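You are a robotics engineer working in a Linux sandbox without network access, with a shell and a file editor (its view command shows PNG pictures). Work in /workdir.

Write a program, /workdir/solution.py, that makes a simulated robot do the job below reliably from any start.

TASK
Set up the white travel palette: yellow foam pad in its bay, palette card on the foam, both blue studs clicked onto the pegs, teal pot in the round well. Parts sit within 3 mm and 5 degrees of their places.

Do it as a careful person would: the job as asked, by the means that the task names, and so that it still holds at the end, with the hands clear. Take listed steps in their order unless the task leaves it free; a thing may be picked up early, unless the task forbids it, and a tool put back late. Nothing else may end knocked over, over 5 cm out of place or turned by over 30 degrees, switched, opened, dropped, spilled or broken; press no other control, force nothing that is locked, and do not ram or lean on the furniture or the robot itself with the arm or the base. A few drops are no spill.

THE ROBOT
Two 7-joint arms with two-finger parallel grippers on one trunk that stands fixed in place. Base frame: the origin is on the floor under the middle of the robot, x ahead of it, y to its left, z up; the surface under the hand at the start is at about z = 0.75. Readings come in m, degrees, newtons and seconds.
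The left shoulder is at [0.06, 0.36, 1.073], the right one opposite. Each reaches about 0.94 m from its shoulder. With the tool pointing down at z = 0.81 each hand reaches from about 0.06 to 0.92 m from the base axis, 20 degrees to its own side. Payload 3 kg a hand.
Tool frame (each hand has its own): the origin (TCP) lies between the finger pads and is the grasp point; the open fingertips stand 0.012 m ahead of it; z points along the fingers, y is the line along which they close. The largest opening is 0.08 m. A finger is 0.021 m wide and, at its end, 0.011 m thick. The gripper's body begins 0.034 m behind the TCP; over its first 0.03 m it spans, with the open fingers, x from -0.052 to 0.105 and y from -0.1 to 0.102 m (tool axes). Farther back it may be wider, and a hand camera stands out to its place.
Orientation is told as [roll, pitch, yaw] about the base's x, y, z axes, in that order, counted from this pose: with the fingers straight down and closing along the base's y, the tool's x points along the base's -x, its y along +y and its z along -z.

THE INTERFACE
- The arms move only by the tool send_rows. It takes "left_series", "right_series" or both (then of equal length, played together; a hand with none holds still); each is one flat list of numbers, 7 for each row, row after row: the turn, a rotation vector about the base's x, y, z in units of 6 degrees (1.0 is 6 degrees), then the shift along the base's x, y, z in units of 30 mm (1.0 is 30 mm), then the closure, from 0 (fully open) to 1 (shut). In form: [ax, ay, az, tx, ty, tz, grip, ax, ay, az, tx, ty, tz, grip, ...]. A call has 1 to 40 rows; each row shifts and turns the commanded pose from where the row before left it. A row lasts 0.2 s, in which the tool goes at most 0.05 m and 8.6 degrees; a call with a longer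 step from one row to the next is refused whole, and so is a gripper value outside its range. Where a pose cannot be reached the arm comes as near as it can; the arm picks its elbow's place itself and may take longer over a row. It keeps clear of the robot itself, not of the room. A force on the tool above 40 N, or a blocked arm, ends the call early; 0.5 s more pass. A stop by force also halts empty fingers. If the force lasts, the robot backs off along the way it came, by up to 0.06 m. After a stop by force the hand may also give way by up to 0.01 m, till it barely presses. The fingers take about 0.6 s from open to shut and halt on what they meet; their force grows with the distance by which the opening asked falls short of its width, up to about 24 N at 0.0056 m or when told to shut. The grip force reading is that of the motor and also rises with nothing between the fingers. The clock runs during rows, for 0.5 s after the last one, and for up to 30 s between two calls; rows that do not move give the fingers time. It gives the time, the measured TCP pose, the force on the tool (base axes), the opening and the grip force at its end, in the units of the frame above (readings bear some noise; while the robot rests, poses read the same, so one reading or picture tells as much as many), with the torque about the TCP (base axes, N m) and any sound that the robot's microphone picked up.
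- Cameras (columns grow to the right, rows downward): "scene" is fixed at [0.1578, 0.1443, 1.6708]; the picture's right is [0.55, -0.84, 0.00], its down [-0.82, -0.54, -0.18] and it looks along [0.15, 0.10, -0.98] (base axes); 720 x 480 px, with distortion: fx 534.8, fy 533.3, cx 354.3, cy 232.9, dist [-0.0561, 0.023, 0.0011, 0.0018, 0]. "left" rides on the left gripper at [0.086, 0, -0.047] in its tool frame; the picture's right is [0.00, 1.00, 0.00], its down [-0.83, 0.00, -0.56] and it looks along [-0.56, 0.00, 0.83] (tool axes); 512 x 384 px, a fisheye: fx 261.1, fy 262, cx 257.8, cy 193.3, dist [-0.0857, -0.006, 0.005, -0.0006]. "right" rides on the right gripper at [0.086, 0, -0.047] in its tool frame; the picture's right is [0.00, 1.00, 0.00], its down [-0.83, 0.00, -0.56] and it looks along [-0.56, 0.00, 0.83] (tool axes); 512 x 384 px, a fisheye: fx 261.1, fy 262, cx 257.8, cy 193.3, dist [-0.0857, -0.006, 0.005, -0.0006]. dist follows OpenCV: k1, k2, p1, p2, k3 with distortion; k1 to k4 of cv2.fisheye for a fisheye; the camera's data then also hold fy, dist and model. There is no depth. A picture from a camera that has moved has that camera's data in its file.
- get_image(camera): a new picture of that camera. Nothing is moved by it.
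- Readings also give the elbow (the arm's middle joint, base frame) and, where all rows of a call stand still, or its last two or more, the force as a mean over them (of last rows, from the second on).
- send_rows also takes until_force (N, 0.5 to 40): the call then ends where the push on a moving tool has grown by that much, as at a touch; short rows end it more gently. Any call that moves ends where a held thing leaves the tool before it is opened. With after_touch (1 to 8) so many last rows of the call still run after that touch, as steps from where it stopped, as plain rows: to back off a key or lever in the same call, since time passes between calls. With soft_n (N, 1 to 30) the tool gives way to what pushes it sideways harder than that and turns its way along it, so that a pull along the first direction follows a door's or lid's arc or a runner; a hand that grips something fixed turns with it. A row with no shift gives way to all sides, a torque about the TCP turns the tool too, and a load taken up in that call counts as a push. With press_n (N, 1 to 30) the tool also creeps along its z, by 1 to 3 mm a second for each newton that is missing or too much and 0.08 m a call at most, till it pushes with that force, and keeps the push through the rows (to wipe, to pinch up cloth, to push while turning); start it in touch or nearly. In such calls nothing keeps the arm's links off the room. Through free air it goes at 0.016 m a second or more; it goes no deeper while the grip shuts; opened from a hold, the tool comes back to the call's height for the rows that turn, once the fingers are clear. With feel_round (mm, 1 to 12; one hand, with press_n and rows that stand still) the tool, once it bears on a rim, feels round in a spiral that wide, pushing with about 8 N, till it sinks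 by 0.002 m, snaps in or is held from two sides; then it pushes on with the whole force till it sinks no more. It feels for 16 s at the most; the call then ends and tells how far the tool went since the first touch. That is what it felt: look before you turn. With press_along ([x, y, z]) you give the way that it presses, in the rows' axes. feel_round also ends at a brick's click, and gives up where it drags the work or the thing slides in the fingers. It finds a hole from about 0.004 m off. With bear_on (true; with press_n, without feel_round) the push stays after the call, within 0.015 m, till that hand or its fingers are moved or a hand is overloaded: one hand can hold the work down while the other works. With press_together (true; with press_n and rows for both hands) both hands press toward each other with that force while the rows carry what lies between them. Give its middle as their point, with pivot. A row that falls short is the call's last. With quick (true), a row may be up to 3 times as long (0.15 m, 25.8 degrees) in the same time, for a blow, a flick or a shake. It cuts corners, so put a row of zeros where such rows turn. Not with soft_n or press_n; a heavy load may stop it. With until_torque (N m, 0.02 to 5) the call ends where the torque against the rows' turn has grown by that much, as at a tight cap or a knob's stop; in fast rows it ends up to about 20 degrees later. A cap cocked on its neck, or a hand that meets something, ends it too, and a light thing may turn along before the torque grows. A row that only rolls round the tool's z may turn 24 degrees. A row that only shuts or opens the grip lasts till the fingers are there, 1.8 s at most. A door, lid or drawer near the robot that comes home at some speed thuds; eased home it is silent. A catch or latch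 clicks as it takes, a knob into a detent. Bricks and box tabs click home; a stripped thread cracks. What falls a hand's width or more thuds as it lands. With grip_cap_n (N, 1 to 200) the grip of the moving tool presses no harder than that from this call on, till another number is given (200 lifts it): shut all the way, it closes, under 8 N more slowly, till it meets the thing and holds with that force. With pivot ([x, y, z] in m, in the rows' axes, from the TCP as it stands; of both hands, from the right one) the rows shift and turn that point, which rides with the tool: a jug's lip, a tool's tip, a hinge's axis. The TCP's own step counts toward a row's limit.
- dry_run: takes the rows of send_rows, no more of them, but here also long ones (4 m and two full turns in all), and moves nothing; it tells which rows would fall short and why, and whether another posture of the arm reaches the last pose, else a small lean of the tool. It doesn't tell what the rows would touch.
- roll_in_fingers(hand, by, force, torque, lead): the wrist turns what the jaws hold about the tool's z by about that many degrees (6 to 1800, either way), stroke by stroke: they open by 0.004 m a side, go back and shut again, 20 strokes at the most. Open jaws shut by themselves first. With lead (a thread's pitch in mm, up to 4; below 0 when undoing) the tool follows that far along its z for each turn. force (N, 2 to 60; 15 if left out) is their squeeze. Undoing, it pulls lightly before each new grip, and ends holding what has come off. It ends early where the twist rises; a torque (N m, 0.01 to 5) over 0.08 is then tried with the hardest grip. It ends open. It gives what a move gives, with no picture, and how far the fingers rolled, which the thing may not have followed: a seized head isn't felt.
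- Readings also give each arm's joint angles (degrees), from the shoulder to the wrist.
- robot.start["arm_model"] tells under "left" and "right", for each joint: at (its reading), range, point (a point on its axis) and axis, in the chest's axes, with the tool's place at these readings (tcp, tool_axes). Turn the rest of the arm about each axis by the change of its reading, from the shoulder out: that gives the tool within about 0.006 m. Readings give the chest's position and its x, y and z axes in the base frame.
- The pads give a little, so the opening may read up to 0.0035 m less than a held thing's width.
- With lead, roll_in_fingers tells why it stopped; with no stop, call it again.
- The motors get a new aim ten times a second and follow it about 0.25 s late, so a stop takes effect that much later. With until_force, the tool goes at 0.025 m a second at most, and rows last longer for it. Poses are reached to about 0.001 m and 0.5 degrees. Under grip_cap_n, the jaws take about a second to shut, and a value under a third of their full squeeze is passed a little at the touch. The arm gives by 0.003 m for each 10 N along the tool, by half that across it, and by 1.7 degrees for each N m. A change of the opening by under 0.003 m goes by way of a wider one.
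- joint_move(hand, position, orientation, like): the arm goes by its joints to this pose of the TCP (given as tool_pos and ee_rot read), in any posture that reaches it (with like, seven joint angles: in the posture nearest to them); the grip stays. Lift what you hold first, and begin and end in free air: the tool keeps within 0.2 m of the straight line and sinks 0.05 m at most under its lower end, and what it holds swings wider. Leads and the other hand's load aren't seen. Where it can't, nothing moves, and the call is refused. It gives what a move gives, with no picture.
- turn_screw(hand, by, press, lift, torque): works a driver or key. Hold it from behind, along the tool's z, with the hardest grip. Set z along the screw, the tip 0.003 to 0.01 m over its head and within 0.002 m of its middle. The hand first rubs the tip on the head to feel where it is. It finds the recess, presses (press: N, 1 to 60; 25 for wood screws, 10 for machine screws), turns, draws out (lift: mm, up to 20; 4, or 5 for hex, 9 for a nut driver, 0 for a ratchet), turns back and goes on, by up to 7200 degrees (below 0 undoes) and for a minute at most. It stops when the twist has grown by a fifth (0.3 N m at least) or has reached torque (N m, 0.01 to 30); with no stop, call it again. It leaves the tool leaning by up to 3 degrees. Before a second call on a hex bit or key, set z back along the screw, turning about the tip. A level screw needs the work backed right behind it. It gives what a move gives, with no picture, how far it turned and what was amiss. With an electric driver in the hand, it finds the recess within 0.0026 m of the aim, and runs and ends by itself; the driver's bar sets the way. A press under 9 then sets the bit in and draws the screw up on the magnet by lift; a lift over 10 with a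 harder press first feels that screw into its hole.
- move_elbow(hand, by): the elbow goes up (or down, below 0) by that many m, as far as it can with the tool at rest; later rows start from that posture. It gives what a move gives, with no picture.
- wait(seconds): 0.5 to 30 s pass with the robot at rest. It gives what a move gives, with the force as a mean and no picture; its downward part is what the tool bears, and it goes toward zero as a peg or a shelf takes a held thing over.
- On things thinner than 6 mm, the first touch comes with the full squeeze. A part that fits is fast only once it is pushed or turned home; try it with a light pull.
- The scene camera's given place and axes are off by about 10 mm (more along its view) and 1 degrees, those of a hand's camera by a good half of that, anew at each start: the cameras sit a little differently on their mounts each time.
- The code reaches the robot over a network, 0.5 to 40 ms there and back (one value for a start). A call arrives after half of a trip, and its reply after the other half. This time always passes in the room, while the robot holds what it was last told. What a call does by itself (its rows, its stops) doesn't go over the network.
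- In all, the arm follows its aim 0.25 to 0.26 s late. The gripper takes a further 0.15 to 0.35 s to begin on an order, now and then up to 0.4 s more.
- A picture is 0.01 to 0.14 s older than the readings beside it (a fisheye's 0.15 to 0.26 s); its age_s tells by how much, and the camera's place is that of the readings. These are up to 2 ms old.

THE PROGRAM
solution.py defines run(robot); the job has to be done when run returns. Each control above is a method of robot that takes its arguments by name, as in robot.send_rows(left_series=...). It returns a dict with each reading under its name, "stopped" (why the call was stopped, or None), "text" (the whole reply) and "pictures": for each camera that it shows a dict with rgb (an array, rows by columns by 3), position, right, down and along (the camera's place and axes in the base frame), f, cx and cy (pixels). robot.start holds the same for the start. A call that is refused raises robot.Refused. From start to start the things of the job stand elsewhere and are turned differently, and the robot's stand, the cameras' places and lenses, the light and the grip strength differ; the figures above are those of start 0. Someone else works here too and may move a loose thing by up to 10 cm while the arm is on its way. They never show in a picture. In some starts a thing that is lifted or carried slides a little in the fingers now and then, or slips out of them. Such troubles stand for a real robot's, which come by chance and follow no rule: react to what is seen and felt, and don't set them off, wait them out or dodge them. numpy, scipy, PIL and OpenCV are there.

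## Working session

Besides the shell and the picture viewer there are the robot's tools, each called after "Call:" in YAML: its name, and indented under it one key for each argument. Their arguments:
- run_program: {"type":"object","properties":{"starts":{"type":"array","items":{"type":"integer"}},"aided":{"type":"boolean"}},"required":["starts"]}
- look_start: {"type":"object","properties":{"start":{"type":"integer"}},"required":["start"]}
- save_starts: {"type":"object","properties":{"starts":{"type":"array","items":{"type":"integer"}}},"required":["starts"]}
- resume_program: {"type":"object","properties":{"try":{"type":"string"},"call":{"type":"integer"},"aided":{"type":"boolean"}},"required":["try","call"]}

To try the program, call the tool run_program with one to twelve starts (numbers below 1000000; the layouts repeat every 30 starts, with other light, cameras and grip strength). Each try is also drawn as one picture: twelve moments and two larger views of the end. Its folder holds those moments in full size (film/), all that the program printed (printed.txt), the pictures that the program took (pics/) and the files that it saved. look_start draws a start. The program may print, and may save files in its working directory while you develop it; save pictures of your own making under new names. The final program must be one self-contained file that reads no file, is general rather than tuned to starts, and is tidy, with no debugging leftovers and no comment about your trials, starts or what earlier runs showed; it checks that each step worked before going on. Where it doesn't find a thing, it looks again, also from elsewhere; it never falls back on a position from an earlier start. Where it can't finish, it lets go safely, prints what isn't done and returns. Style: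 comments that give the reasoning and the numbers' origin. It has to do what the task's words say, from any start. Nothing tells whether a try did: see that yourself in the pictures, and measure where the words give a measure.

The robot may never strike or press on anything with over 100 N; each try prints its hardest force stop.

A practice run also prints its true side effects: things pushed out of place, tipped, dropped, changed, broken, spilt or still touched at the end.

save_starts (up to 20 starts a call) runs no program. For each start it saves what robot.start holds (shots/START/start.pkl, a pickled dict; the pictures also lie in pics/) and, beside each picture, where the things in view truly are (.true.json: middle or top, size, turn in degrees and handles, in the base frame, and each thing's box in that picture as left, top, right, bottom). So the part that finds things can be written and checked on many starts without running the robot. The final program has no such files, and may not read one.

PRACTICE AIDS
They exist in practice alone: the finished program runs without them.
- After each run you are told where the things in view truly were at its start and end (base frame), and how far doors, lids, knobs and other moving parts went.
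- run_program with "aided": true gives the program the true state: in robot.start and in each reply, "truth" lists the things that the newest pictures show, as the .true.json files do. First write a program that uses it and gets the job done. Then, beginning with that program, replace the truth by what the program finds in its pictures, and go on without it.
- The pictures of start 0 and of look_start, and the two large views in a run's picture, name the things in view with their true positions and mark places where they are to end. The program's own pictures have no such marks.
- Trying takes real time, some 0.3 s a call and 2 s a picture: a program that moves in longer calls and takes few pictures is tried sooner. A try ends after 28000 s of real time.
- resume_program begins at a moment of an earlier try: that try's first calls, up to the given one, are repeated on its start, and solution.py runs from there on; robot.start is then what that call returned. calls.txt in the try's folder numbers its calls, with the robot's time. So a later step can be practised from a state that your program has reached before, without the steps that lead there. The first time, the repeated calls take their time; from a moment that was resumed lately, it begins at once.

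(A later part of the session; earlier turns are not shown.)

```bash
cd /workdir && cat src/20_sight.py
```

```text
# ---------------------------------------------------------------- shapes

def oblong(length, width, count=14):
    """Points round a rectangle, and their outward normals."""
    points, normals = [], []
    for n, across, reach in (((0, 1), length, width), ((0, -1), length, width),
                             ((1, 0), width, length), ((-1, 0), width, length)):
        steps = np.linspace(-0.44, 0.44, round(count * np.sqrt(across / width)))
        points += [(n[0] * reach / 2 + n[1] * s * across, n[1] * reach / 2 + n[0] * s * across, 0) for s in steps]
        normals += [(*n, 0)] * len(steps)
    return np.array(points, float), np.array(normals, float)


def circle(diameter, count=40):
    normals = np.array([along(a) for a in np.arange(count) * 360 / count])
    return normals * diameter / 2, normals


def lattice(length, width, spacing):
    """Points that cover a rectangle out to its edges."""
    x, y = np.meshgrid(*(np.linspace(-s / 2, s / 2, int(np.ceil(s / spacing)) + 1) for s in (length, width)))
    return np.c_[x.ravel(), y.ravel(), 0 * x.ravel()]


class Kind:
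    """An upright box or cylinder of one colour; its frame lies in the middle of its underside."""

    def __init__(self, name, colour, length, width, height, is_round=False):
        self.name, self.colour, self.is_round = name, colour, is_round
        self.length, self.width, self.height = length * MM, width * MM, height * MM
        self.outline = circle(self.width) if is_round else oblong(self.length, self.width)

    def covers(self, x, y, margin=0.0):
        if self.is_round:
            return np.hypot(x, y) < self.width / 2 + margin
        return (abs(x) < self.length / 2 + margin) & (abs(y) < self.width / 2 + margin)

    def top(self, x, y, margin):
        """Its height as an obstacle."""
        return np.where(self.covers(x, y, margin), self.height, -np.inf)

    def edges(self, eye):
        """Colours that end at an edge, its points and its normals, as seen from `eye`.
        Under the lamp a box's sides look as dark as the bench, so it ends at its top."""
        points, normals = self.outline
        yield (self.colour,), points + UP * self.height, normals


class Palette(Kind):
    def top(self, x, y, margin):
        peg = np.min([np.hypot(x - u, y) for u in PEGS], axis=0) < 3 * MM + margin
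        return np.where(peg, PEG_TOP, super().top(x, y, margin))


class Well(Kind):
    def edges(self, eye):
        """A hole: the light side of its edge is the outer one."""
        points, normals = self.outline
        yield ("white",), points, -normals


class Foam(Kind):
    def edges(self, eye):
        """Under the lamp its side may look light or dark, so a side in view counts only from close
        by, in the hand's shadow, where it is yellow down to its foot. Glare may turn the top white."""
        points, normals = self.outline
        far = np.sum((eye - points) * normals, axis=1) < 0.015 * eye[2]
        yield ("yellow", "white"), points[far] + UP * self.height, normals[far]
        if eye[2] < 0.11:
            yield ("yellow",), points[~far] + UP * MM, normals[~far]    # the edge is rounded by 1 mm


class Stud(Kind):
    def edges(self, eye):
        """Its side is blue too, so it ends at its foot where that faces the eye."""
        points, normals = self.outline
        far = np.sum((eye - points) * normals, axis=1) < 0
        yield ("blue",), points + np.outer(far, UP * self.height), normals


class Pot(Kind):
    def edges(self, eye):
        """The glossy wall mirrors the bench, so only the lip shows clean edges."""
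        points, normals = self.outline
        far = normals @ unit(eye) < 0.1
        yield ("teal",), points[far] + UP * self.height, normals[far]
        yield ("white",), points - 2.6 * MM * normals + UP * self.height, -normals


class Rest(Kind):
    """The wooden pad rest: two rails 8 mm wide, 72 mm apart, and a bar between them."""

    def covers(self, x, y, margin=0.0):
        rail = abs(abs(y) - 36 * MM) < 4 * MM + margin
        return super().covers(x, y, margin) & (rail | (abs(x) < 8 * MM + margin))

    def edges(self, eye):
        points, normals = oblong(self.length, 8 * MM, 4)
        for side in (-1, 1):
            rail = points + [0, side * 36 * MM, self.height]
            far = np.sum((eye - rail) * normals, axis=1) < 0
            yield ("wood",), rail[far], normals[far]


class Lid(Kind):
    def top(self, x, y, margin):
        """A tray with a 3 mm floor and wall; its faint colour places it only to about 2 mm."""
        margin += 2 * MM
        return np.where(self.covers(x, y, -3 * MM - margin), 3 * MM, super().top(x, y, margin))


class Mat(Kind):
    def top(self, x, y, margin):
        """Models stand on it: up to 37 mm tall in the front half, up to 72 mm behind."""
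        models = np.where(y > 0, 75 * MM, 40 * MM)
        return np.where(self.covers(x, y, margin - 12 * MM), models, super().top(x, y, margin))


# Sizes in mm, measured in calibrated close views; the palette's heights also by touch.
PALETTE = Palette("palette", "white", 204, 74, 14.5)
WELL = Well("well", "white", 34.6, 34.6, 0, True)
FOAM = Foam("foam pad", "yellow", 115, 55, 6)
CARD = Kind("card", "white", 114, 54, 0.6)
STUD = Stud("stud", "blue", 24, 24, 14, True)
POT = Pot("pot", "teal", 32, 32, 30, True)
REST = Rest("pad rest", "wood", 124, 80, 14)
LID = Lid("lid", "olive", 308, 212, 12)
MAT = Mat("cutting mat", "green", 270, 200, 3)

# In the palette's frame, whose x points toward the well: where each part's underside belongs.
PEGS, PEG_TOP = (-86.8 * MM, 42.2 * MM), 23 * MM
SEATS = {
    "foam pad in its bay": (FOAM, (-22.3 * MM, 0, 8 * MM)),
    "card on the foam": (CARD, (-22.3 * MM, 0, 14 * MM)),
    "stud on the outer peg": (STUD, (PEGS[0], 0, 15 * MM)),
    "stud on the inner peg": (STUD, (PEGS[1], 0, 15 * MM)),
    "pot in the well": (POT, (78.7 * MM, 0, 6 * MM)),
}


class Thing:
    """A kind at a pose. `match` is the share of its outline that the pictures bore out."""

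    def __init__(self, kind, p, R=np.eye(3), match=0.0):
        self.kind, self.p, self.R, self.match = kind, np.array(p, float), R, match

    def at(self, points):
        return np.asarray(points) @ self.R.T + self.p

    def local(self, points):
        return (points - self.p) @ self.R

    def moved(self, change):
        """Shifted (m) and turned (radians) in its own frame."""
        return Thing(self.kind, self.at(change[:3]), self.R @ Rot.from_rotvec(change[3:6]).as_matrix())

    def inside(self, frame):
        """The same thing, given in another thing's frame."""
        return Thing(self.kind, frame.local(self.p), frame.R.T @ self.R, self.match)

    def carried_by(self, frame):
        """The reverse of `inside`."""
        return Thing(self.kind, frame.at(self.p), frame.R @ self.R, self.match)

    def top(self, points, margin=0.0):
        """The height of its top over or under the points; -inf beside it."""
        local = self.local(points)
        rise = (self.kind.height - local[..., 2]) / max(self.R[2, 2], 0.3)
        x, y, _ = np.moveaxis(local + rise[..., None] * self.R[2], -1, 0)
        return points[..., 2] + rise + self.kind.top(x, y, margin) - self.kind.height

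    def hides(self, points, eye):
        """Whether its top lies between the eye and the points."""
        eye, ray = self.local(eye), self.local(points) - self.local(eye)
        share = (self.kind.height - eye[2]) / np.minimum(ray[..., 2], -1e-6)
        x, y, _ = np.moveaxis(eye + share[..., None] * ray, -1, 0)
        return (share < 1.01) & self.kind.covers(x, y, 3 * MM)

    @property
    def middle(self):
        return self.at(UP * self.kind.height / 2)


# ---------------------------------------------------------------- pictures

class Eye:
    """The hand camera: its lens, and its mount in the tool frame."""

    def __init__(self, robot, arm):
        self.robot, self.arm = robot, arm
        picture = robot.start["pictures"]["left"]
        self.focal = np.array([picture["f"], picture["fy"]])
        self.centre = np.array([picture["cx"], picture["cy"]])
        self.lens = np.r_[picture["dist"][::-1], 1.0]
        axes = Rot.from_matrix(np.array([picture[k] for k in ("right", "down", "along")]).T).as_matrix()
        self.mount = Thing(None, (picture["position"] - arm.p) @ arm.R, arm.R.T @ axes)
        self.cast = np.zeros(2)     # log green/red and green/blue of the bare bench

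    def look(self):
        return View(self, self.robot.get_image(camera="left")["pictures"]["left"]["rgb"])

    def balance(self, views, bare):
        """Take the colour cast from points on the bench."""
        pixels = [view.project(bare) for view in views]
        r, g, b = np.log(np.vstack([sample(view.rgb, px[None])[0, view.shows(bare, px)]
                                    for view, px in zip(views, pixels)]) + 8).T
        self.cast = np.median([g - r, g - b], axis=1)


class View:
    """A picture with the tool pose that it was taken from."""

    def __init__(self, eye, rgb):
        self.eye, self.rgb = eye, rgb.astype(np.float32)
        self.tool, self.opening = Thing(None, eye.arm.p, eye.arm.R), eye.arm.width
        self.load = eye.arm.held and eye.arm.held.carried_by(self.tool)
        self.layers = {}

    @property
    def place(self):
        return self.tool.at(self.eye.mount.p)

    def project(self, points, mount=None):
        c = (mount or self.eye.mount).local(self.tool.local(points))
        r = np.hypot(c[..., 0], c[..., 1]) + 1e-12
        angle = np.minimum(np.arctan2(r, c[..., 2]), 1.5)
        bent = angle * np.polyval(self.eye.lens, angle ** 2)
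        return c[..., :2] * (bent / r)[..., None] * self.eye.focal + self.eye.centre

    def shows(self, points, pixels):
        """Whether points lie in the lens's circle and are not behind the fingers or their load."""
        off_axis = np.linalg.norm((pixels - self.eye.centre) / self.eye.focal, axis=-1)
        ray = self.tool.local(points) - self.eye.mount.p
        share = (self.eye.mount.p[0] - FINGER / 2) / np.maximum(-ray[..., 0], 1e-6)
        _, y, z = np.moveaxis(self.eye.mount.p + share[..., None] * ray, -1, 0)
        between = (abs(y) < self.opening / 2 - 0.5 * MM) & (z > -20 * MM)
        shown = (off_axis < 0.95) & (pixels[..., 1] > 4) & ((share > 1) | (z > TIP + 2 * MM) | between)
        return shown & ~self.load.hides(points, self.place) if self.load else shown

    def layer(self, colour):
        """How surely each pixel has that colour."""
        if colour not in self.layers:
            logs = np.log(cv2.GaussianBlur(self.rgb, (0, 0), 2 if colour in ("olive", "bare") else 0.8) + 8)
            self.layers[colour] = np.float32(colour_share(colour, *logs.transpose(2, 0, 1), self.eye.cast))
        return self.layers[colour]


def ramp(x, zero, one):
    return np.clip((x - zero) / (one - zero), 0, 1)


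def colour_share(colour, r, g, b, cast):
    """Colours from the logarithms of the channels, whose differences hold in shadow too.

    Measured (green, yellow) against the bench: stud (0.8, -0.33), pot (0.75, 0),
    cutting mat (0.57, 0.14), lid (0.08, 0), wood (-0.06, 0.21), foam (0, 0.65)."""
    green, yellow = g - r - cast[0], g - b - cast[1]
    if colour == "white":
        return np.minimum(np.minimum(r, g), b) / 0.8
    if colour == "yellow":
        # Glare clips the foam, which undoes the cast; this mix is blind to warm light and wood.
        return ramp(g - b + 1.5 * np.minimum(g - r, 0), 0.08, 0.3) * ramp(g - r, 0.25, 0.12)
    if colour == "blue":
        return ramp(green, 0.08, 0.35) * ramp(-yellow - 0.15 * green, 0, 0.08)
    if colour == "teal":
        return ramp(green, 0.1, 0.35) * ramp(abs(yellow + 0.05 * green) - 0.12 * green, 0.05, 0)
    if colour == "wood":
        return ramp(yellow, 0.05, 0.15) * ramp(yellow + 2 * green, 0.4, 0.25)
    if colour == "bare":
        return ramp(abs(yellow + 1.5 * green), 0.12, 0.06) * ramp(yellow, 0.15, 0.07)
    if colour == "olive":
        return ramp(yellow + 1.5 * green, 0.03, 0.1) * ramp(np.hypot(green, yellow), 0.3, 0.2)
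    return ramp(green, 0.2, 0.35) * ramp(yellow, -0.1, 0)


def sample(image, pixels):
    maps = np.float32(pixels).reshape(len(pixels), -1, 2)
    values = cv2.remap(image, maps, None, cv2.INTER_LINEAR, borderMode=cv2.BORDER_REPLICATE)
    return values.reshape(pixels.shape[:-1] + image.shape[2:])


def find_edges(thing, view, reach, others):
    """Search `reach` pixels to either side of the thing's outline for the step in its colour.

    Gives the outline's points, the pixels found for them, the outward directions there, and
    how many points were in sight."""
    found, in_sight = [], 0
    spacing = max(reach / 12, 0.25)
    offsets = np.arange(-reach - 12 * spacing, reach + 12.1 * spacing, spacing)
    for colours, points, normals in thing.kind.edges(thing.local(view.place)):
        if len(points) == 0:
            continue
        pixels, ahead, beyond = (view.project(thing.at(points + 1e-4 * step))
                                 for step in (0, np.cross(UP, normals), normals))
        tangent = unit(ahead - pixels)
        outward = tangent[:, ::-1] * [1, -1]
        outward *= np.sign(np.sum(outward * (beyond - pixels), axis=1))[:, None]
        lines = (pixels[:, None, None] + outward[:, None, None] * offsets[:, None, None]
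                 + tangent[:, None, None] * [[-1], [0], [1]])
        profiles = np.array([sample(view.layer(c), lines).mean(axis=2) for c in colours[:1 if reach > 6 else 2]])
        span = 6 if reach <= 3 else 3
        strength = fall = np.max(np.roll(profiles, span, axis=2) - np.roll(profiles, -span, axis=2), axis=0)
        if reach <= 3:
            # At the last, the raw channels place the edge: blur leaves their steepest point where it is.
            rise = gaussian_filter1d(sample(view.rgb, lines).mean(axis=2), 3, axis=1, order=1)
            strength = np.linalg.norm(rise, axis=2) * ramp(fall, 0.1, 0.25)
        best = 12 + np.argmax((strength * np.exp(-0.2 * (offsets / reach) ** 2))[:, 12:-12], axis=1)
        seen = view.shows(thing.at(points), pixels)
        for other in others:
            seen &= ~other.hides(thing.at(points), view.place)
        good = seen & (fall[np.arange(len(best)), best] > 0.25) & (abs(offsets[best]) < reach - spacing / 2)
        burnt_out = sample(view.rgb, lines[:, 6:-6, 1]).min(axis=(1, 2)) > 225
        in_sight += np.sum(good | (seen & ~burnt_out))
        found.append((points[good], (pixels + outward * offsets[best, None])[good], outward[good]))
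    return (*map(np.concatenate, zip(*found)), in_sight)


def fit(thing, views, freedom, reaches=(20, 12, 6, 3, 3), others=(), mount_freedom=(0,) * 6):
    """Move the thing till its outline lies on the edges in all the views.

    A freedom is the likely size of a change (3 shifts in mm, 3 turns in degrees, in the
    thing's own frame); 0 holds that one fixed. `others` are things that may hide it.
    The camera's mount can be fitted along with it."""
    eye = views[0].eye
    to_si = np.repeat([MM, np.radians(1)], 3)
    scale = np.r_[freedom * to_si, mount_freedom * to_si, 0.4]  # last: pixels by which edges bloom
    free = np.flatnonzero(scale)
    start, mount, x = thing, eye.mount, np.zeros(len(free))

    def unpack(x):
        change = np.zeros(13)
        change[free] = x * scale[free]
        return start.moved(change), mount.moved(change[6:]), change[12]

    def misses(x):
        thing, mount, bloom = unpack(x)
        return np.concatenate([np.sum((view.project(thing.at(points), mount) - pixels) * outward, axis=1) + bloom
                               for view, (points, pixels, outward, _) in zip(views, edges)])

    for reach in reaches:
        edges = [find_edges(thing, view, reach, others) for view in views]
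        for noise in reach * np.array([0.8, 0.4, 0.2, 0.15]):
            # Gauss-Newton, with Cauchy weights against the edges of other things.
            miss = misses(x)
            slopes = np.array([misses(x + step) - miss for step in np.eye(len(x)) * 1e-4]) * 1e4
            weighted = slopes / (noise ** 2 + miss ** 2)
            x = x - np.linalg.solve(weighted @ slopes.T + np.eye(len(x)), weighted @ miss + x)
        thing, eye.mount, _ = unpack(x)
    # A thing that is mostly out of sight does not count as seen.
    thing.match = np.sum(abs(misses(x)) < 1.2) / max(sum(e[3] for e in edges), 0.6 * len(thing.kind.outline[0]))
    return thing


# All that the arm can reach, from above.
CELL = 2.5 * MM
GRID = np.stack(np.meshgrid(np.arange(0.1, 1.2, CELL), np.arange(-0.4, 0.9, CELL), 0.0, indexing="ij"), -1)[:, :, 0]


def plans(views, colours, height):
    """Each colour's share in each cell of the grid at that height; NaN where fewer than two
    views show it. The median over the views removes glare and what stands at another height."""
    points, stacks = GRID + height * UP, {colour: [] for colour in colours}
    for view in views:
        pixels = view.project(points)
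        seen = view.shows(points, pixels) & (unit(view.place - points)[..., 2] > 0.45)
        for colour in colours:
            share = sample(view.layer(colour), pixels)
            if colour == "white":
                # Exposure varies, so white means much lighter than the bench within 5 cm.
                lit = np.where(seen, cv2.blur(share, (3, 3)), np.float32(99))
                share = ramp(share - cv2.morphologyEx(lit, cv2.MORPH_OPEN, np.ones((41, 41))), 0.3, 0.8)
            stacks[colour].append(np.where(seen, share, np.nan))
    count = np.sum(~np.isnan(stacks[colours[0]]), axis=0, keepdims=True)
    middle = np.where(count > 2, count // 2, 0)
    return {colour: np.where(count >= min(2, len(views)), np.take_along_axis(np.sort(stack, axis=0), middle, 0), np.nan)[0]
            for colour, stack in stacks.items()}


def candidates(kind, shares, bench):
    """Poses, best first, at which the kind's footprint has its colour and the surround has not."""
    stride = 2 if kind.width > 0.1 else 1
    shares, cell = np.float32(np.nan_to_num(shares - 0.5))[::stride, ::stride], CELL * stride
    reach = np.ceil((np.hypot(kind.length, kind.width) / 2 + 0.015) / cell)
    x, y = np.mgrid[-reach:reach + 1, -reach:reach + 1] * cell
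    best, best_yaw = np.zeros_like(shares), np.zeros_like(shares)
    for yaw in [0] if kind.is_round else np.arange(0, 180, 0.8 / kind.length):
        c, s, _ = along(yaw)
        inside = kind.covers(c * x + s * y, c * y - s * x)
        ring = kind.covers(c * x + s * y, c * y - s * x, 12 * MM) & ~inside
        score = cv2.filter2D(shares, -1, np.float32(inside / inside.sum() - ring / ring.sum()))
        best_yaw[score > best] = yaw
        best = np.maximum(best, score)
    things = []
    while len(things) < 4 and best.max() > 0.28:
        peak = np.unravel_index(best.argmax(), best.shape)
        things.append(Thing(kind, GRID[::stride, ::stride][peak] + bench * UP, turn(UP, best_yaw[peak]), best[peak]))
        cv2.circle(best, (int(peak[1]), int(peak[0])), int(0.7 * kind.width / cell), 0, -1)
    return things
```

```bash
cd /workdir && cat src/30_bench.py src/40_grip.py
```

```text
# ---------------------------------------------------------------- the bench

class Stuck(Exception):
    """The job cannot go on."""


LYING = (15, 15, 10, 15, 12, 15)        # a sheet may lean on anything
STANDING = (8, 8, 2, 0, 0, 0)
ON_BENCH = (15, 15, 0, 0, 0, 10)
FREEDOM = {FOAM: LYING, CARD: LYING, STUD: STANDING, POT: STANDING, REST: ON_BENCH, LID: ON_BENCH}
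HALF_TURN = np.array([0, 0, 0, 0, 0, np.pi])
MOUNT = (8, 8, 12, 1, 1, 1)             # how far the camera may sit from its given place
# True things match 0.8 to 1 (pot and rest, with their fine edges, 0.55 up); clutter under 0.6 (0.25).
LEAST_MATCH = {PALETTE: 0.7, FOAM: 0.65, CARD: 0.7, STUD: 0.6, POT: 0.42, REST: 0.4}


def sure(thing):
    return thing.match >= LEAST_MATCH[thing.kind]


class Bench:
    """Finds the things on the bench, and keeps what is known of them."""

    def __init__(self, arm, eye):
        self.arm, self.eye = arm, eye
        self.level = BENCH
        self.palette = None
        self.things = []                # all but the palette and what is seated in it
        self.seated = {}                # seat name: the part, in the palette's frame
        self.bare = None

    def views(self, wishes, slant=23.0):
        """A picture for each (target, yaw counted from the arm's bearing, distance)."""
        views = []
        for target, yaw, distance in wishes:
            pose = viewpoint(target, bearing(target - SHOULDER) + yaw, distance, slant)
            if pose:
                self.arm.travel(*pose)
                views.append(self.eye.look())
        if not views:
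            raise Stuck("no view of it is in reach")
        return views

    def in_turn(self, wishes):
        """Begin at the end that needs less turning of the wrist."""
        twist = yaw_and_lean(self.arm.p, self.arm.R)[0] - bearing(self.arm.p - SHOULDER)
        return wishes if abs(wishes[0][1] - twist) < abs(wishes[-1][1] - twist) else wishes[::-1]

    def find_palette(self):
        """Look over the bench from one place after another till the palette's outline shows."""
        for yaw in (0, -170):
            for x, y in ((0.55, 0.2), (0.4, 0.2), (0.7, 0.1), (0.55, 0.5), (0.5, -0.1)):
                views = self.views([(np.array([x, y, self.level]), yaw, 0.33)])
                shares = plans(views, ["white", "yellow"], self.level + PALETTE.height)
                for guess in candidates(PALETTE, np.fmax(shares["white"], shares["yellow"]), self.level):
                    # Its height is left free, as the camera's mount may not be known yet.
                    found = fit(guess, views, (15, 15, 15, 0, 0, 8))
                    if sure(found) and abs(found.p[2] - self.level) < 0.04:
                        return Thing(PALETTE, found.p * FLAT + self.level * UP, found.R)
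        raise Stuck("the palette is not to be seen")

    def calibrate(self):
        """Fit the palette and the camera's mount together, then feel for the bench's height.

        The views differ in yaw, aim and distance; without that, errors of the mount would
        pass for a shifted or turned palette."""
        for _ in range(3):
            given = self.eye.mount
            guess = self.find_palette()
            close = self.views([(guess.at([u, 0, 0.01]), yaw, distance) for u, yaw, distance in
                                ((0.03, 70, 0.15), (-0.04, 0, 0.13), (0, -80, 0.19), (0.04, -170, 0.13))])
            self.palette = fit(guess, close, ON_BENCH, (24, 24, 12, 6, 3), mount_freedom=MOUNT)
            wide = self.overview()
            self.palette = fit(self.palette, close + wide, ON_BENCH, (6, 3, 3), mount_freedom=MOUNT)
            if self.palette.match > 0.85:
                break
            self.eye.mount = given      # it was moved between the views, or it is not the palette
        else:
            raise Stuck("the camera cannot be calibrated on the palette")
        self.eye.balance(close + wide, self.palette.at(oblong(0.26, 0.13, 40)[0]))
        self.orient_palette(close)
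        self.survey(wide)

        spot = self.free_spot(STUD, self.palette.p)
        if spot is None:
            raise Stuck("there is no bare place to feel the bench")
        change = self.feel(spot.p, self.easiest(spot))
        self.level += change
        for thing in self.things + [self.palette]:
            thing.p[2] += change
        self.palette = fit(self.palette, close + wide, ON_BENCH, (12, 6, 3, 3), mount_freedom=MOUNT)

    def orient_palette(self, views):
        """Its outline is the same either way round; the well's edge tells the ends apart."""
        def well_match(palette):
            well = Thing(WELL, palette.at([SEATS["pot in the well"][1][0], 0, PALETTE.height]))
            return fit(well, views, (0.5, 0.5, 0, 0, 0, 0), (3,)).match

        self.palette = max(self.palette, self.palette.moved(HALF_TURN), key=well_match)

    def overview(self, ahead=0.1):
        """Three places along the bench, each seen from both sides, since the lamp's glare
        blinds one of the two."""
        targets = [self.palette.p + [ahead, y, 0] for y in (-0.18, 0.05, 0.28)]
        wishes = [(t, -170, 0.32) for t in targets] + [(t + [0.04, 0, 0], 0, 0.32) for t in targets[::-1]]
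        return self.views(self.in_turn(wishes), slant=20)

    def survey(self, views):
        """Find all the things anew."""
        shares = plans(views, ["white", "yellow", "blue", "wood", "olive", "green", "bare"], self.level + 0.01)
        shares.update(plans(views, ["teal"], self.level + POT.height))
        self.bare = shares["bare"] > 0.4
        # The bench top is the hull of its largest bare patch; the floor is wood like the rest.
        patches = cv2.findContours(cv2.erode(np.uint8(self.bare), np.ones((5, 5))), cv2.RETR_EXTERNAL, cv2.CHAIN_APPROX_SIMPLE)[0]
        hull = cv2.fillConvexPoly(np.zeros(self.bare.shape, np.uint8), cv2.convexHull(max(patches, key=cv2.contourArea)), 1)
        for colour in ("white", "yellow", "wood"):
            shares[colour][cv2.dilate(hull, np.ones((41, 41) if colour != "wood" else (5, 5))) == 0] = 0
        seated = self.seated_parts()
        shares["white"][self.palette.top(GRID, 4 * MM) > 0] = np.nan
        self.things = []
        for kind, count in ((FOAM, 1), (CARD, 1), (STUD, 2), (POT, 1), (REST, 1)):
            known = [t for t in seated if t.kind is kind]
            sheets = [t for t in self.things if t.kind in (FOAM, CARD)]
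            guesses = candidates(kind, shares[kind.colour], self.level + 5 * MM * (kind in (FOAM, CARD)))
            reaches = (8, 5, 3) if kind in (STUD, POT, REST) else (20, 12, 6, 3, 3)
            found = [fit(guess, views, FREEDOM[kind], reaches, sheets) for guess in guesses if len(known) < count]
            for thing in sorted(found, key=lambda t: -t.match):
                # Under glare the foam looks like the card, so nothing may be found twice.
                twice = any(np.linalg.norm(t.at(UP * t.kind.height) - thing.at(UP * kind.height)) < (0.02 if t.kind is kind else 0.003)
                            for t in known + sheets)
                if sure(thing) and not twice and len(known) < count and -5 * MM < thing.p[2] - self.level < 0.04:
                    known.append(thing)
                    self.things.append(thing)
                    if kind in (FOAM, CARD):
                        for colour in ("white", "wood", "olive"):
                            shares[colour][thing.top(GRID, 3 * MM) > 0] = np.nan
        for guess in candidates(LID, shares["olive"], self.level)[:1]:
            self.things.append(fit(guess, views, ON_BENCH, (12, 8, 5), self.things))
        for guess in candidates(MAT, shares["green"], self.level)[:1]:
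            self.things.append(Thing(MAT, guess.p, turn(UP, wrap(bearing(guess.R[:, 0]) + 90, 180) - 90)))

    def seated_parts(self):
        return [part.carried_by(self.palette) for part in self.seated.values()]

    def palette_stays(self, view):
        """Whether a view from close by still shows white within the palette's outline and darker
        bench outside it. That tells a shove of 1 cm, but it is no measurement."""
        points, normals = oblong(PALETTE.length, PALETTE.width)
        inner = self.palette.at(points - 4 * MM * normals + UP * PALETTE.height)
        outer = self.palette.at(points + 9 * MM * normals + UP * PALETTE.height / 2)
        seen = view.shows(inner, view.project(inner)) & view.shows(outer, view.project(outer))
        step = sample(view.layer("white"), view.project(inner)) - sample(view.layer("white"), view.project(outer))
        return np.sum(seen & (step > 0.3)) >= max(0.8 * np.sum(seen), 8)

    def follow_palette(self):
        """Measure anew where the palette is; gives the views."""
        for _ in range(3):
            views = self.views(self.in_turn([(self.palette.at([u, 0, 0.01]), yaw, 0.16)
                                             for u, yaw in ((0.02, 50), (-0.02, -50), (0, -170))]))
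            found = fit(self.palette, views, ON_BENCH, (12, 6, 3, 3), self.things)
            if found.match > 0.85:
                self.palette = found
                return views
            old, self.palette = self.palette, self.find_palette()
            if old.R[:, 0] @ self.palette.R[:, 0] < 0:      # a shove does not turn it half round
                self.palette = self.palette.moved(HALF_TURN)
        raise Stuck("the palette cannot be made out")

    def inspect(self):
        """Look where the palette is now and which parts are seated in it."""
        views = self.follow_palette()
        # The card hides the foam; 4 mm off its place, it would bare the edge of this lattice.
        bay = self.palette.at(lattice(0.106, 0.046, 5 * MM) + SEATS["card on the foam"][1])
        yellow = np.mean(np.max([sample(view.layer("yellow"), view.project(bay)) for view in views], axis=0) > 0.9)
        before, self.seated = self.seated, {}
        for name, (kind, place) in reversed(SEATS.items()):
            possible = {FOAM: yellow > 0.5, CARD: "foam pad in its bay" in before and yellow < 0.03}.get(kind, True)
            if name in before and (kind is FOAM or (kind is CARD and yellow < 0.3)):
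                self.seated[name] = before[name]            # sunk in the bay, a sheet stays as it is
            elif possible:
                part = self.seated_part(Thing(kind, place).carried_by(self.palette), views)
                if part:
                    self.seated[name] = part.inside(self.palette)
                    self.things = [t for t in self.things if t.kind is not kind or np.linalg.norm(t.p - part.p) > 0.015]

    def seated_part(self, seat, views):
        """The part, if it sits in that seat."""
        kind = seat.kind
        above = [t for t in self.seated_parts() if t.p[2] > seat.p[2] and not kind.is_round]
        freedom = {FOAM: (3, 3, 2, 2, 2, 3), CARD: (2, 2, 0, 0, 0, 2)}.get(kind, (2, 2, 2, 0, 0, 0))
        part = fit(seat, views, freedom, (6, 3, 3), above)
        error = part.inside(seat)
        # The lamp burns out half of the thin gap round the seated card.
        if part.match < {CARD: 0.25, FOAM: 0.5}.get(kind, LEAST_MATCH[kind]):
            return None
        # The task allows 3 mm and 5 degrees; the pictures are good to 0.5 mm and 1 degree.
        if np.linalg.norm(error.p * FLAT) > 2.5 * MM or abs(bearing(error.R[:, 0])) > 4 or error.p[2] > 4 * MM:
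            return None
        # Heights show poorly. With an edge on the rim, the foam's middle stands 3.2 mm too high.
        if kind is FOAM and self.feel(seat.at(UP * kind.height), self.easiest(seat)) > 1.5 * MM:
            return None
        return Thing(kind, seat.at(error.p * FLAT), seat.R @ turn(UP, bearing(error.R[:, 0])), part.match)

    def feel(self, point, R):
        """Touch down with the fingertips at the point; how far above it they met something."""
        arm = self.arm
        arm.jaws(STUD.width)
        arm.travel(point + (TIP + 0.02) * UP, R)
        if not arm.touch(-0.04 * UP):
            raise Stuck("a surface is not felt where it is seen")
        height = arm.p[2] - TIP - point[2]
        arm.move(arm.aim_p + 0.04 * UP)
        arm.jaws(OPEN)
        return height

    def close_up(self, thing):
        """The thing as three close views show it now; None if it is no longer there."""
        views = self.views(self.in_turn([(thing.middle, yaw, 0.15) for yaw in (50, -70, -180)]))
        sheets = [t for t in self.things if t.kind in (FOAM, CARD) and t is not thing]
        found = fit(thing, views, FREEDOM[thing.kind], others=sheets)
        self.things.remove(thing)
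        if not sure(found):
            return None
        if abs(found.p[2] - self.level) < 2.2 * MM and slope(found.R[:, 2]) < 2:
            # It lies flat on the bench, whose height is known better than any picture tells.
            found = Thing(found.kind, found.p * FLAT + self.level * UP, turn(UP, bearing(found.R[:, 0])), found.match)
        self.things.append(found)
        return found

    def clearance(self, points, but=None, margin=1.5 * MM):
        """How far the lowest of the points (last axis but one) is above all that is known."""
        things = [t for t in self.things + [self.palette] + self.seated_parts() if t is not but]
        top = np.max([t.top(points, margin) for t in things], axis=0)
        return np.min(points[..., 2] - np.maximum(top, self.level), axis=-1)

    def easiest(self, spot):
        """Upright tool axes that close across the spot, the way round that suits the wrist."""
        middle = bearing(spot.p - SHOULDER) - 45
        return upright(middle + wrap(bearing(spot.R[:, 0]) - middle, 180))

    def free_spot(self, kind, near):
        """A bare place in easy reach with room for such a part and the fingers beside it.
        It lies within the span of the things on the bench, so it cannot be off its edge."""
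        spread = np.vstack([t.at(t.kind.outline[0]) for t in self.things + [self.palette]])
        part = lattice(kind.length + 0.02, kind.width + 0.02, 4 * MM)
        hand = hand_points(kind.width + 0.024, kind.width)
        cells = GRID[::4, ::4][self.bare[::4, ::4]] + self.level * UP
        cells = cells[(radius(cells) > 0.34) & (radius(cells) < 0.765)]
        for cell in sorted(cells, key=lambda c: np.linalg.norm(c - near)):
            for yaw in (90, 0, 60, 120, 30, 150):
                spot = Thing(kind, cell, turn(UP, yaw))
                room = np.vstack([spot.at(part), Thing(None, cell + TIP * UP, self.easiest(spot)).at(hand)])
                floor = room[room[:, 2] < self.level + MM, :2]
                if np.all((floor > spread.min(axis=0)[:2]) & (floor < spread.max(axis=0)[:2])):
                    rows, columns = np.round((floor - GRID[0, 0, :2]) / CELL).astype(int).T
                    if np.mean(self.bare[rows, columns]) > 0.97 and self.clearance(room, margin=4 * MM) > -0.1 * MM:
                        return spot
        return None


# ---------------------------------------------------------------- choosing a grip

def hand_points(opening, width):
    """The gripper's underside in the tool frame, with the fingers anywhere between the two gaps."""
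    across = np.linspace(-FINGER / 2, FINGER / 2, 5)
    profile = [(y, TIP) for y in np.linspace(width / 2 + 1.5 * MM, opening / 2 + 11 * MM, 6)]
    profile += [(opening / 2 + y * MM, z * MM) for y, z in ((15, 2), (20, -8), (26, -20))]
    fingers = [(x, side * y, z) for x in across for side in (-1, 1) for y, z in profile]
    extras = [(x * MM, y * MM, z * MM) for x, z in ((-52, -40), (80, -58), (99, -46), (118, -70)) for y in (-20, 0, 20)]
    return np.vstack([fingers, lattice(0.06, 0.204, 0.02) - 0.034 * UP, extras])


# The bite is how far the fingertips reach below a part's top: (wanted, least) in mm. The foam
# and the stud stand out past the tips, to enter the bay and to go home on the peg first; the
# pot is held above the 8.5 mm that sink into the well.
BITE = {FOAM: (4.5, 2.5), CARD: (2.0, 0.45), STUD: (11.5, 6), POT: (16, 9)}
PAD = 17.5 * MM                         # the pads' length


def choose_grip(bench, thing, failed):
    """The best way to pinch the thing across its width: (tool pose, opening), or None.

    Square grips at the middle come first. Where the fingers have no room for that or the arm
    no reach, the grip may move along a sheet, pitch about the closing line, or roll."""
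    kind = thing.kind
    wanted, least = np.array(BITE[kind]) * MM
    options = []
    for yaw in range(0, 360, 15 if kind.is_round else 180):
        frame = thing.R @ turn(UP, yaw)
        level_roll = -np.degrees(np.arctan2(frame[2, 1], frame[2, 2]))
        level_pitch = np.degrees(np.arcsin(frame[2, 0]))
        places = [0] if kind.is_round else np.arange(-44, 45, 4) * MM
        for roll in [0] if kind.is_round else {level_roll, *range(-15, 16, 3)}:
            rolled = frame @ turn([1, 0, 0], roll)
            spread = kind.width * abs(np.sin(np.radians(roll)))     # between the two edges, along the pads
            middles = np.array([thing.at(UP * kind.height) + s * frame[:, 0] for s in places])
            for pitch in {level_pitch, *range(-35, 36, 5)}:
                R = rolled @ turn([0, 1, 0], pitch) @ DOWN
                if slope(R[:, 2]) > 37:
                    continue
                corner = FINGER / 2 * abs(np.sin(np.radians(pitch)))
                bite = wanted + (0 if kind.is_round else corner)
                ps = middles - rolled[:, 2] * (spread / 2 + bite - TIP * np.cos(np.radians(pitch)) - corner)
                for gap in (6 * MM, 3 * MM):
                    opening = kind.width + 2 * gap
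                    hand = ps[:, None] + hand_points(opening, kind.width * np.cos(np.radians(roll))) @ R.T
                    lifts = np.maximum(-bench.clearance(hand, but=thing), 0) / rolled[2, 2]
                    for s, p, lift in zip(places, ps, lifts):
                        on_pads = bite - lift + spread - (0 if kind is CARD else 2 * MM) < PAD - 1.5 * MM + corner
                        if bite - lift >= least and on_pads:
                            cost = (abs(s) / 0.03 + abs(roll) / 5 + abs(pitch) / 8 + 3 * lift / bite
                                    + 0.5 * (gap < 4 * MM) + slope(R[:, 2]) / 40)
                            options.append((cost, Thing(None, p + lift * rolled[:, 2], R), opening))
    best, best_cost = None, np.inf
    for cost, tool, opening in sorted(options, key=lambda option: option[0]):
        if cost >= best_cost:
            break
        if reachable(tool.p, tool.R) and reachable(tool.at(-0.025 * UP), tool.R, near=0.2):
            cost += awkwardness(tool)
            cost += sum(3 * ramp(np.linalg.norm(tool.p - f.p) / 0.012 + np.linalg.norm(tool.R - f.R) / 0.3, 1.5, 0) for f in failed)
            if cost < best_cost:
                best, best_cost = (tool, opening), cost
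    return best


def awkwardness(tool):
    """A cost for poses near the ends of the elbow's and the last joint's ranges."""
    twist = yaw_and_lean(tool.p, tool.R)[0] - bearing(tool.p - SHOULDER)
    reach = stretch(tool.p, tool.R)
    return abs(twist + 45) / 400 + ramp(reach, 0.69, 0.706) + ramp(reach, 0.24, 0.215)
```

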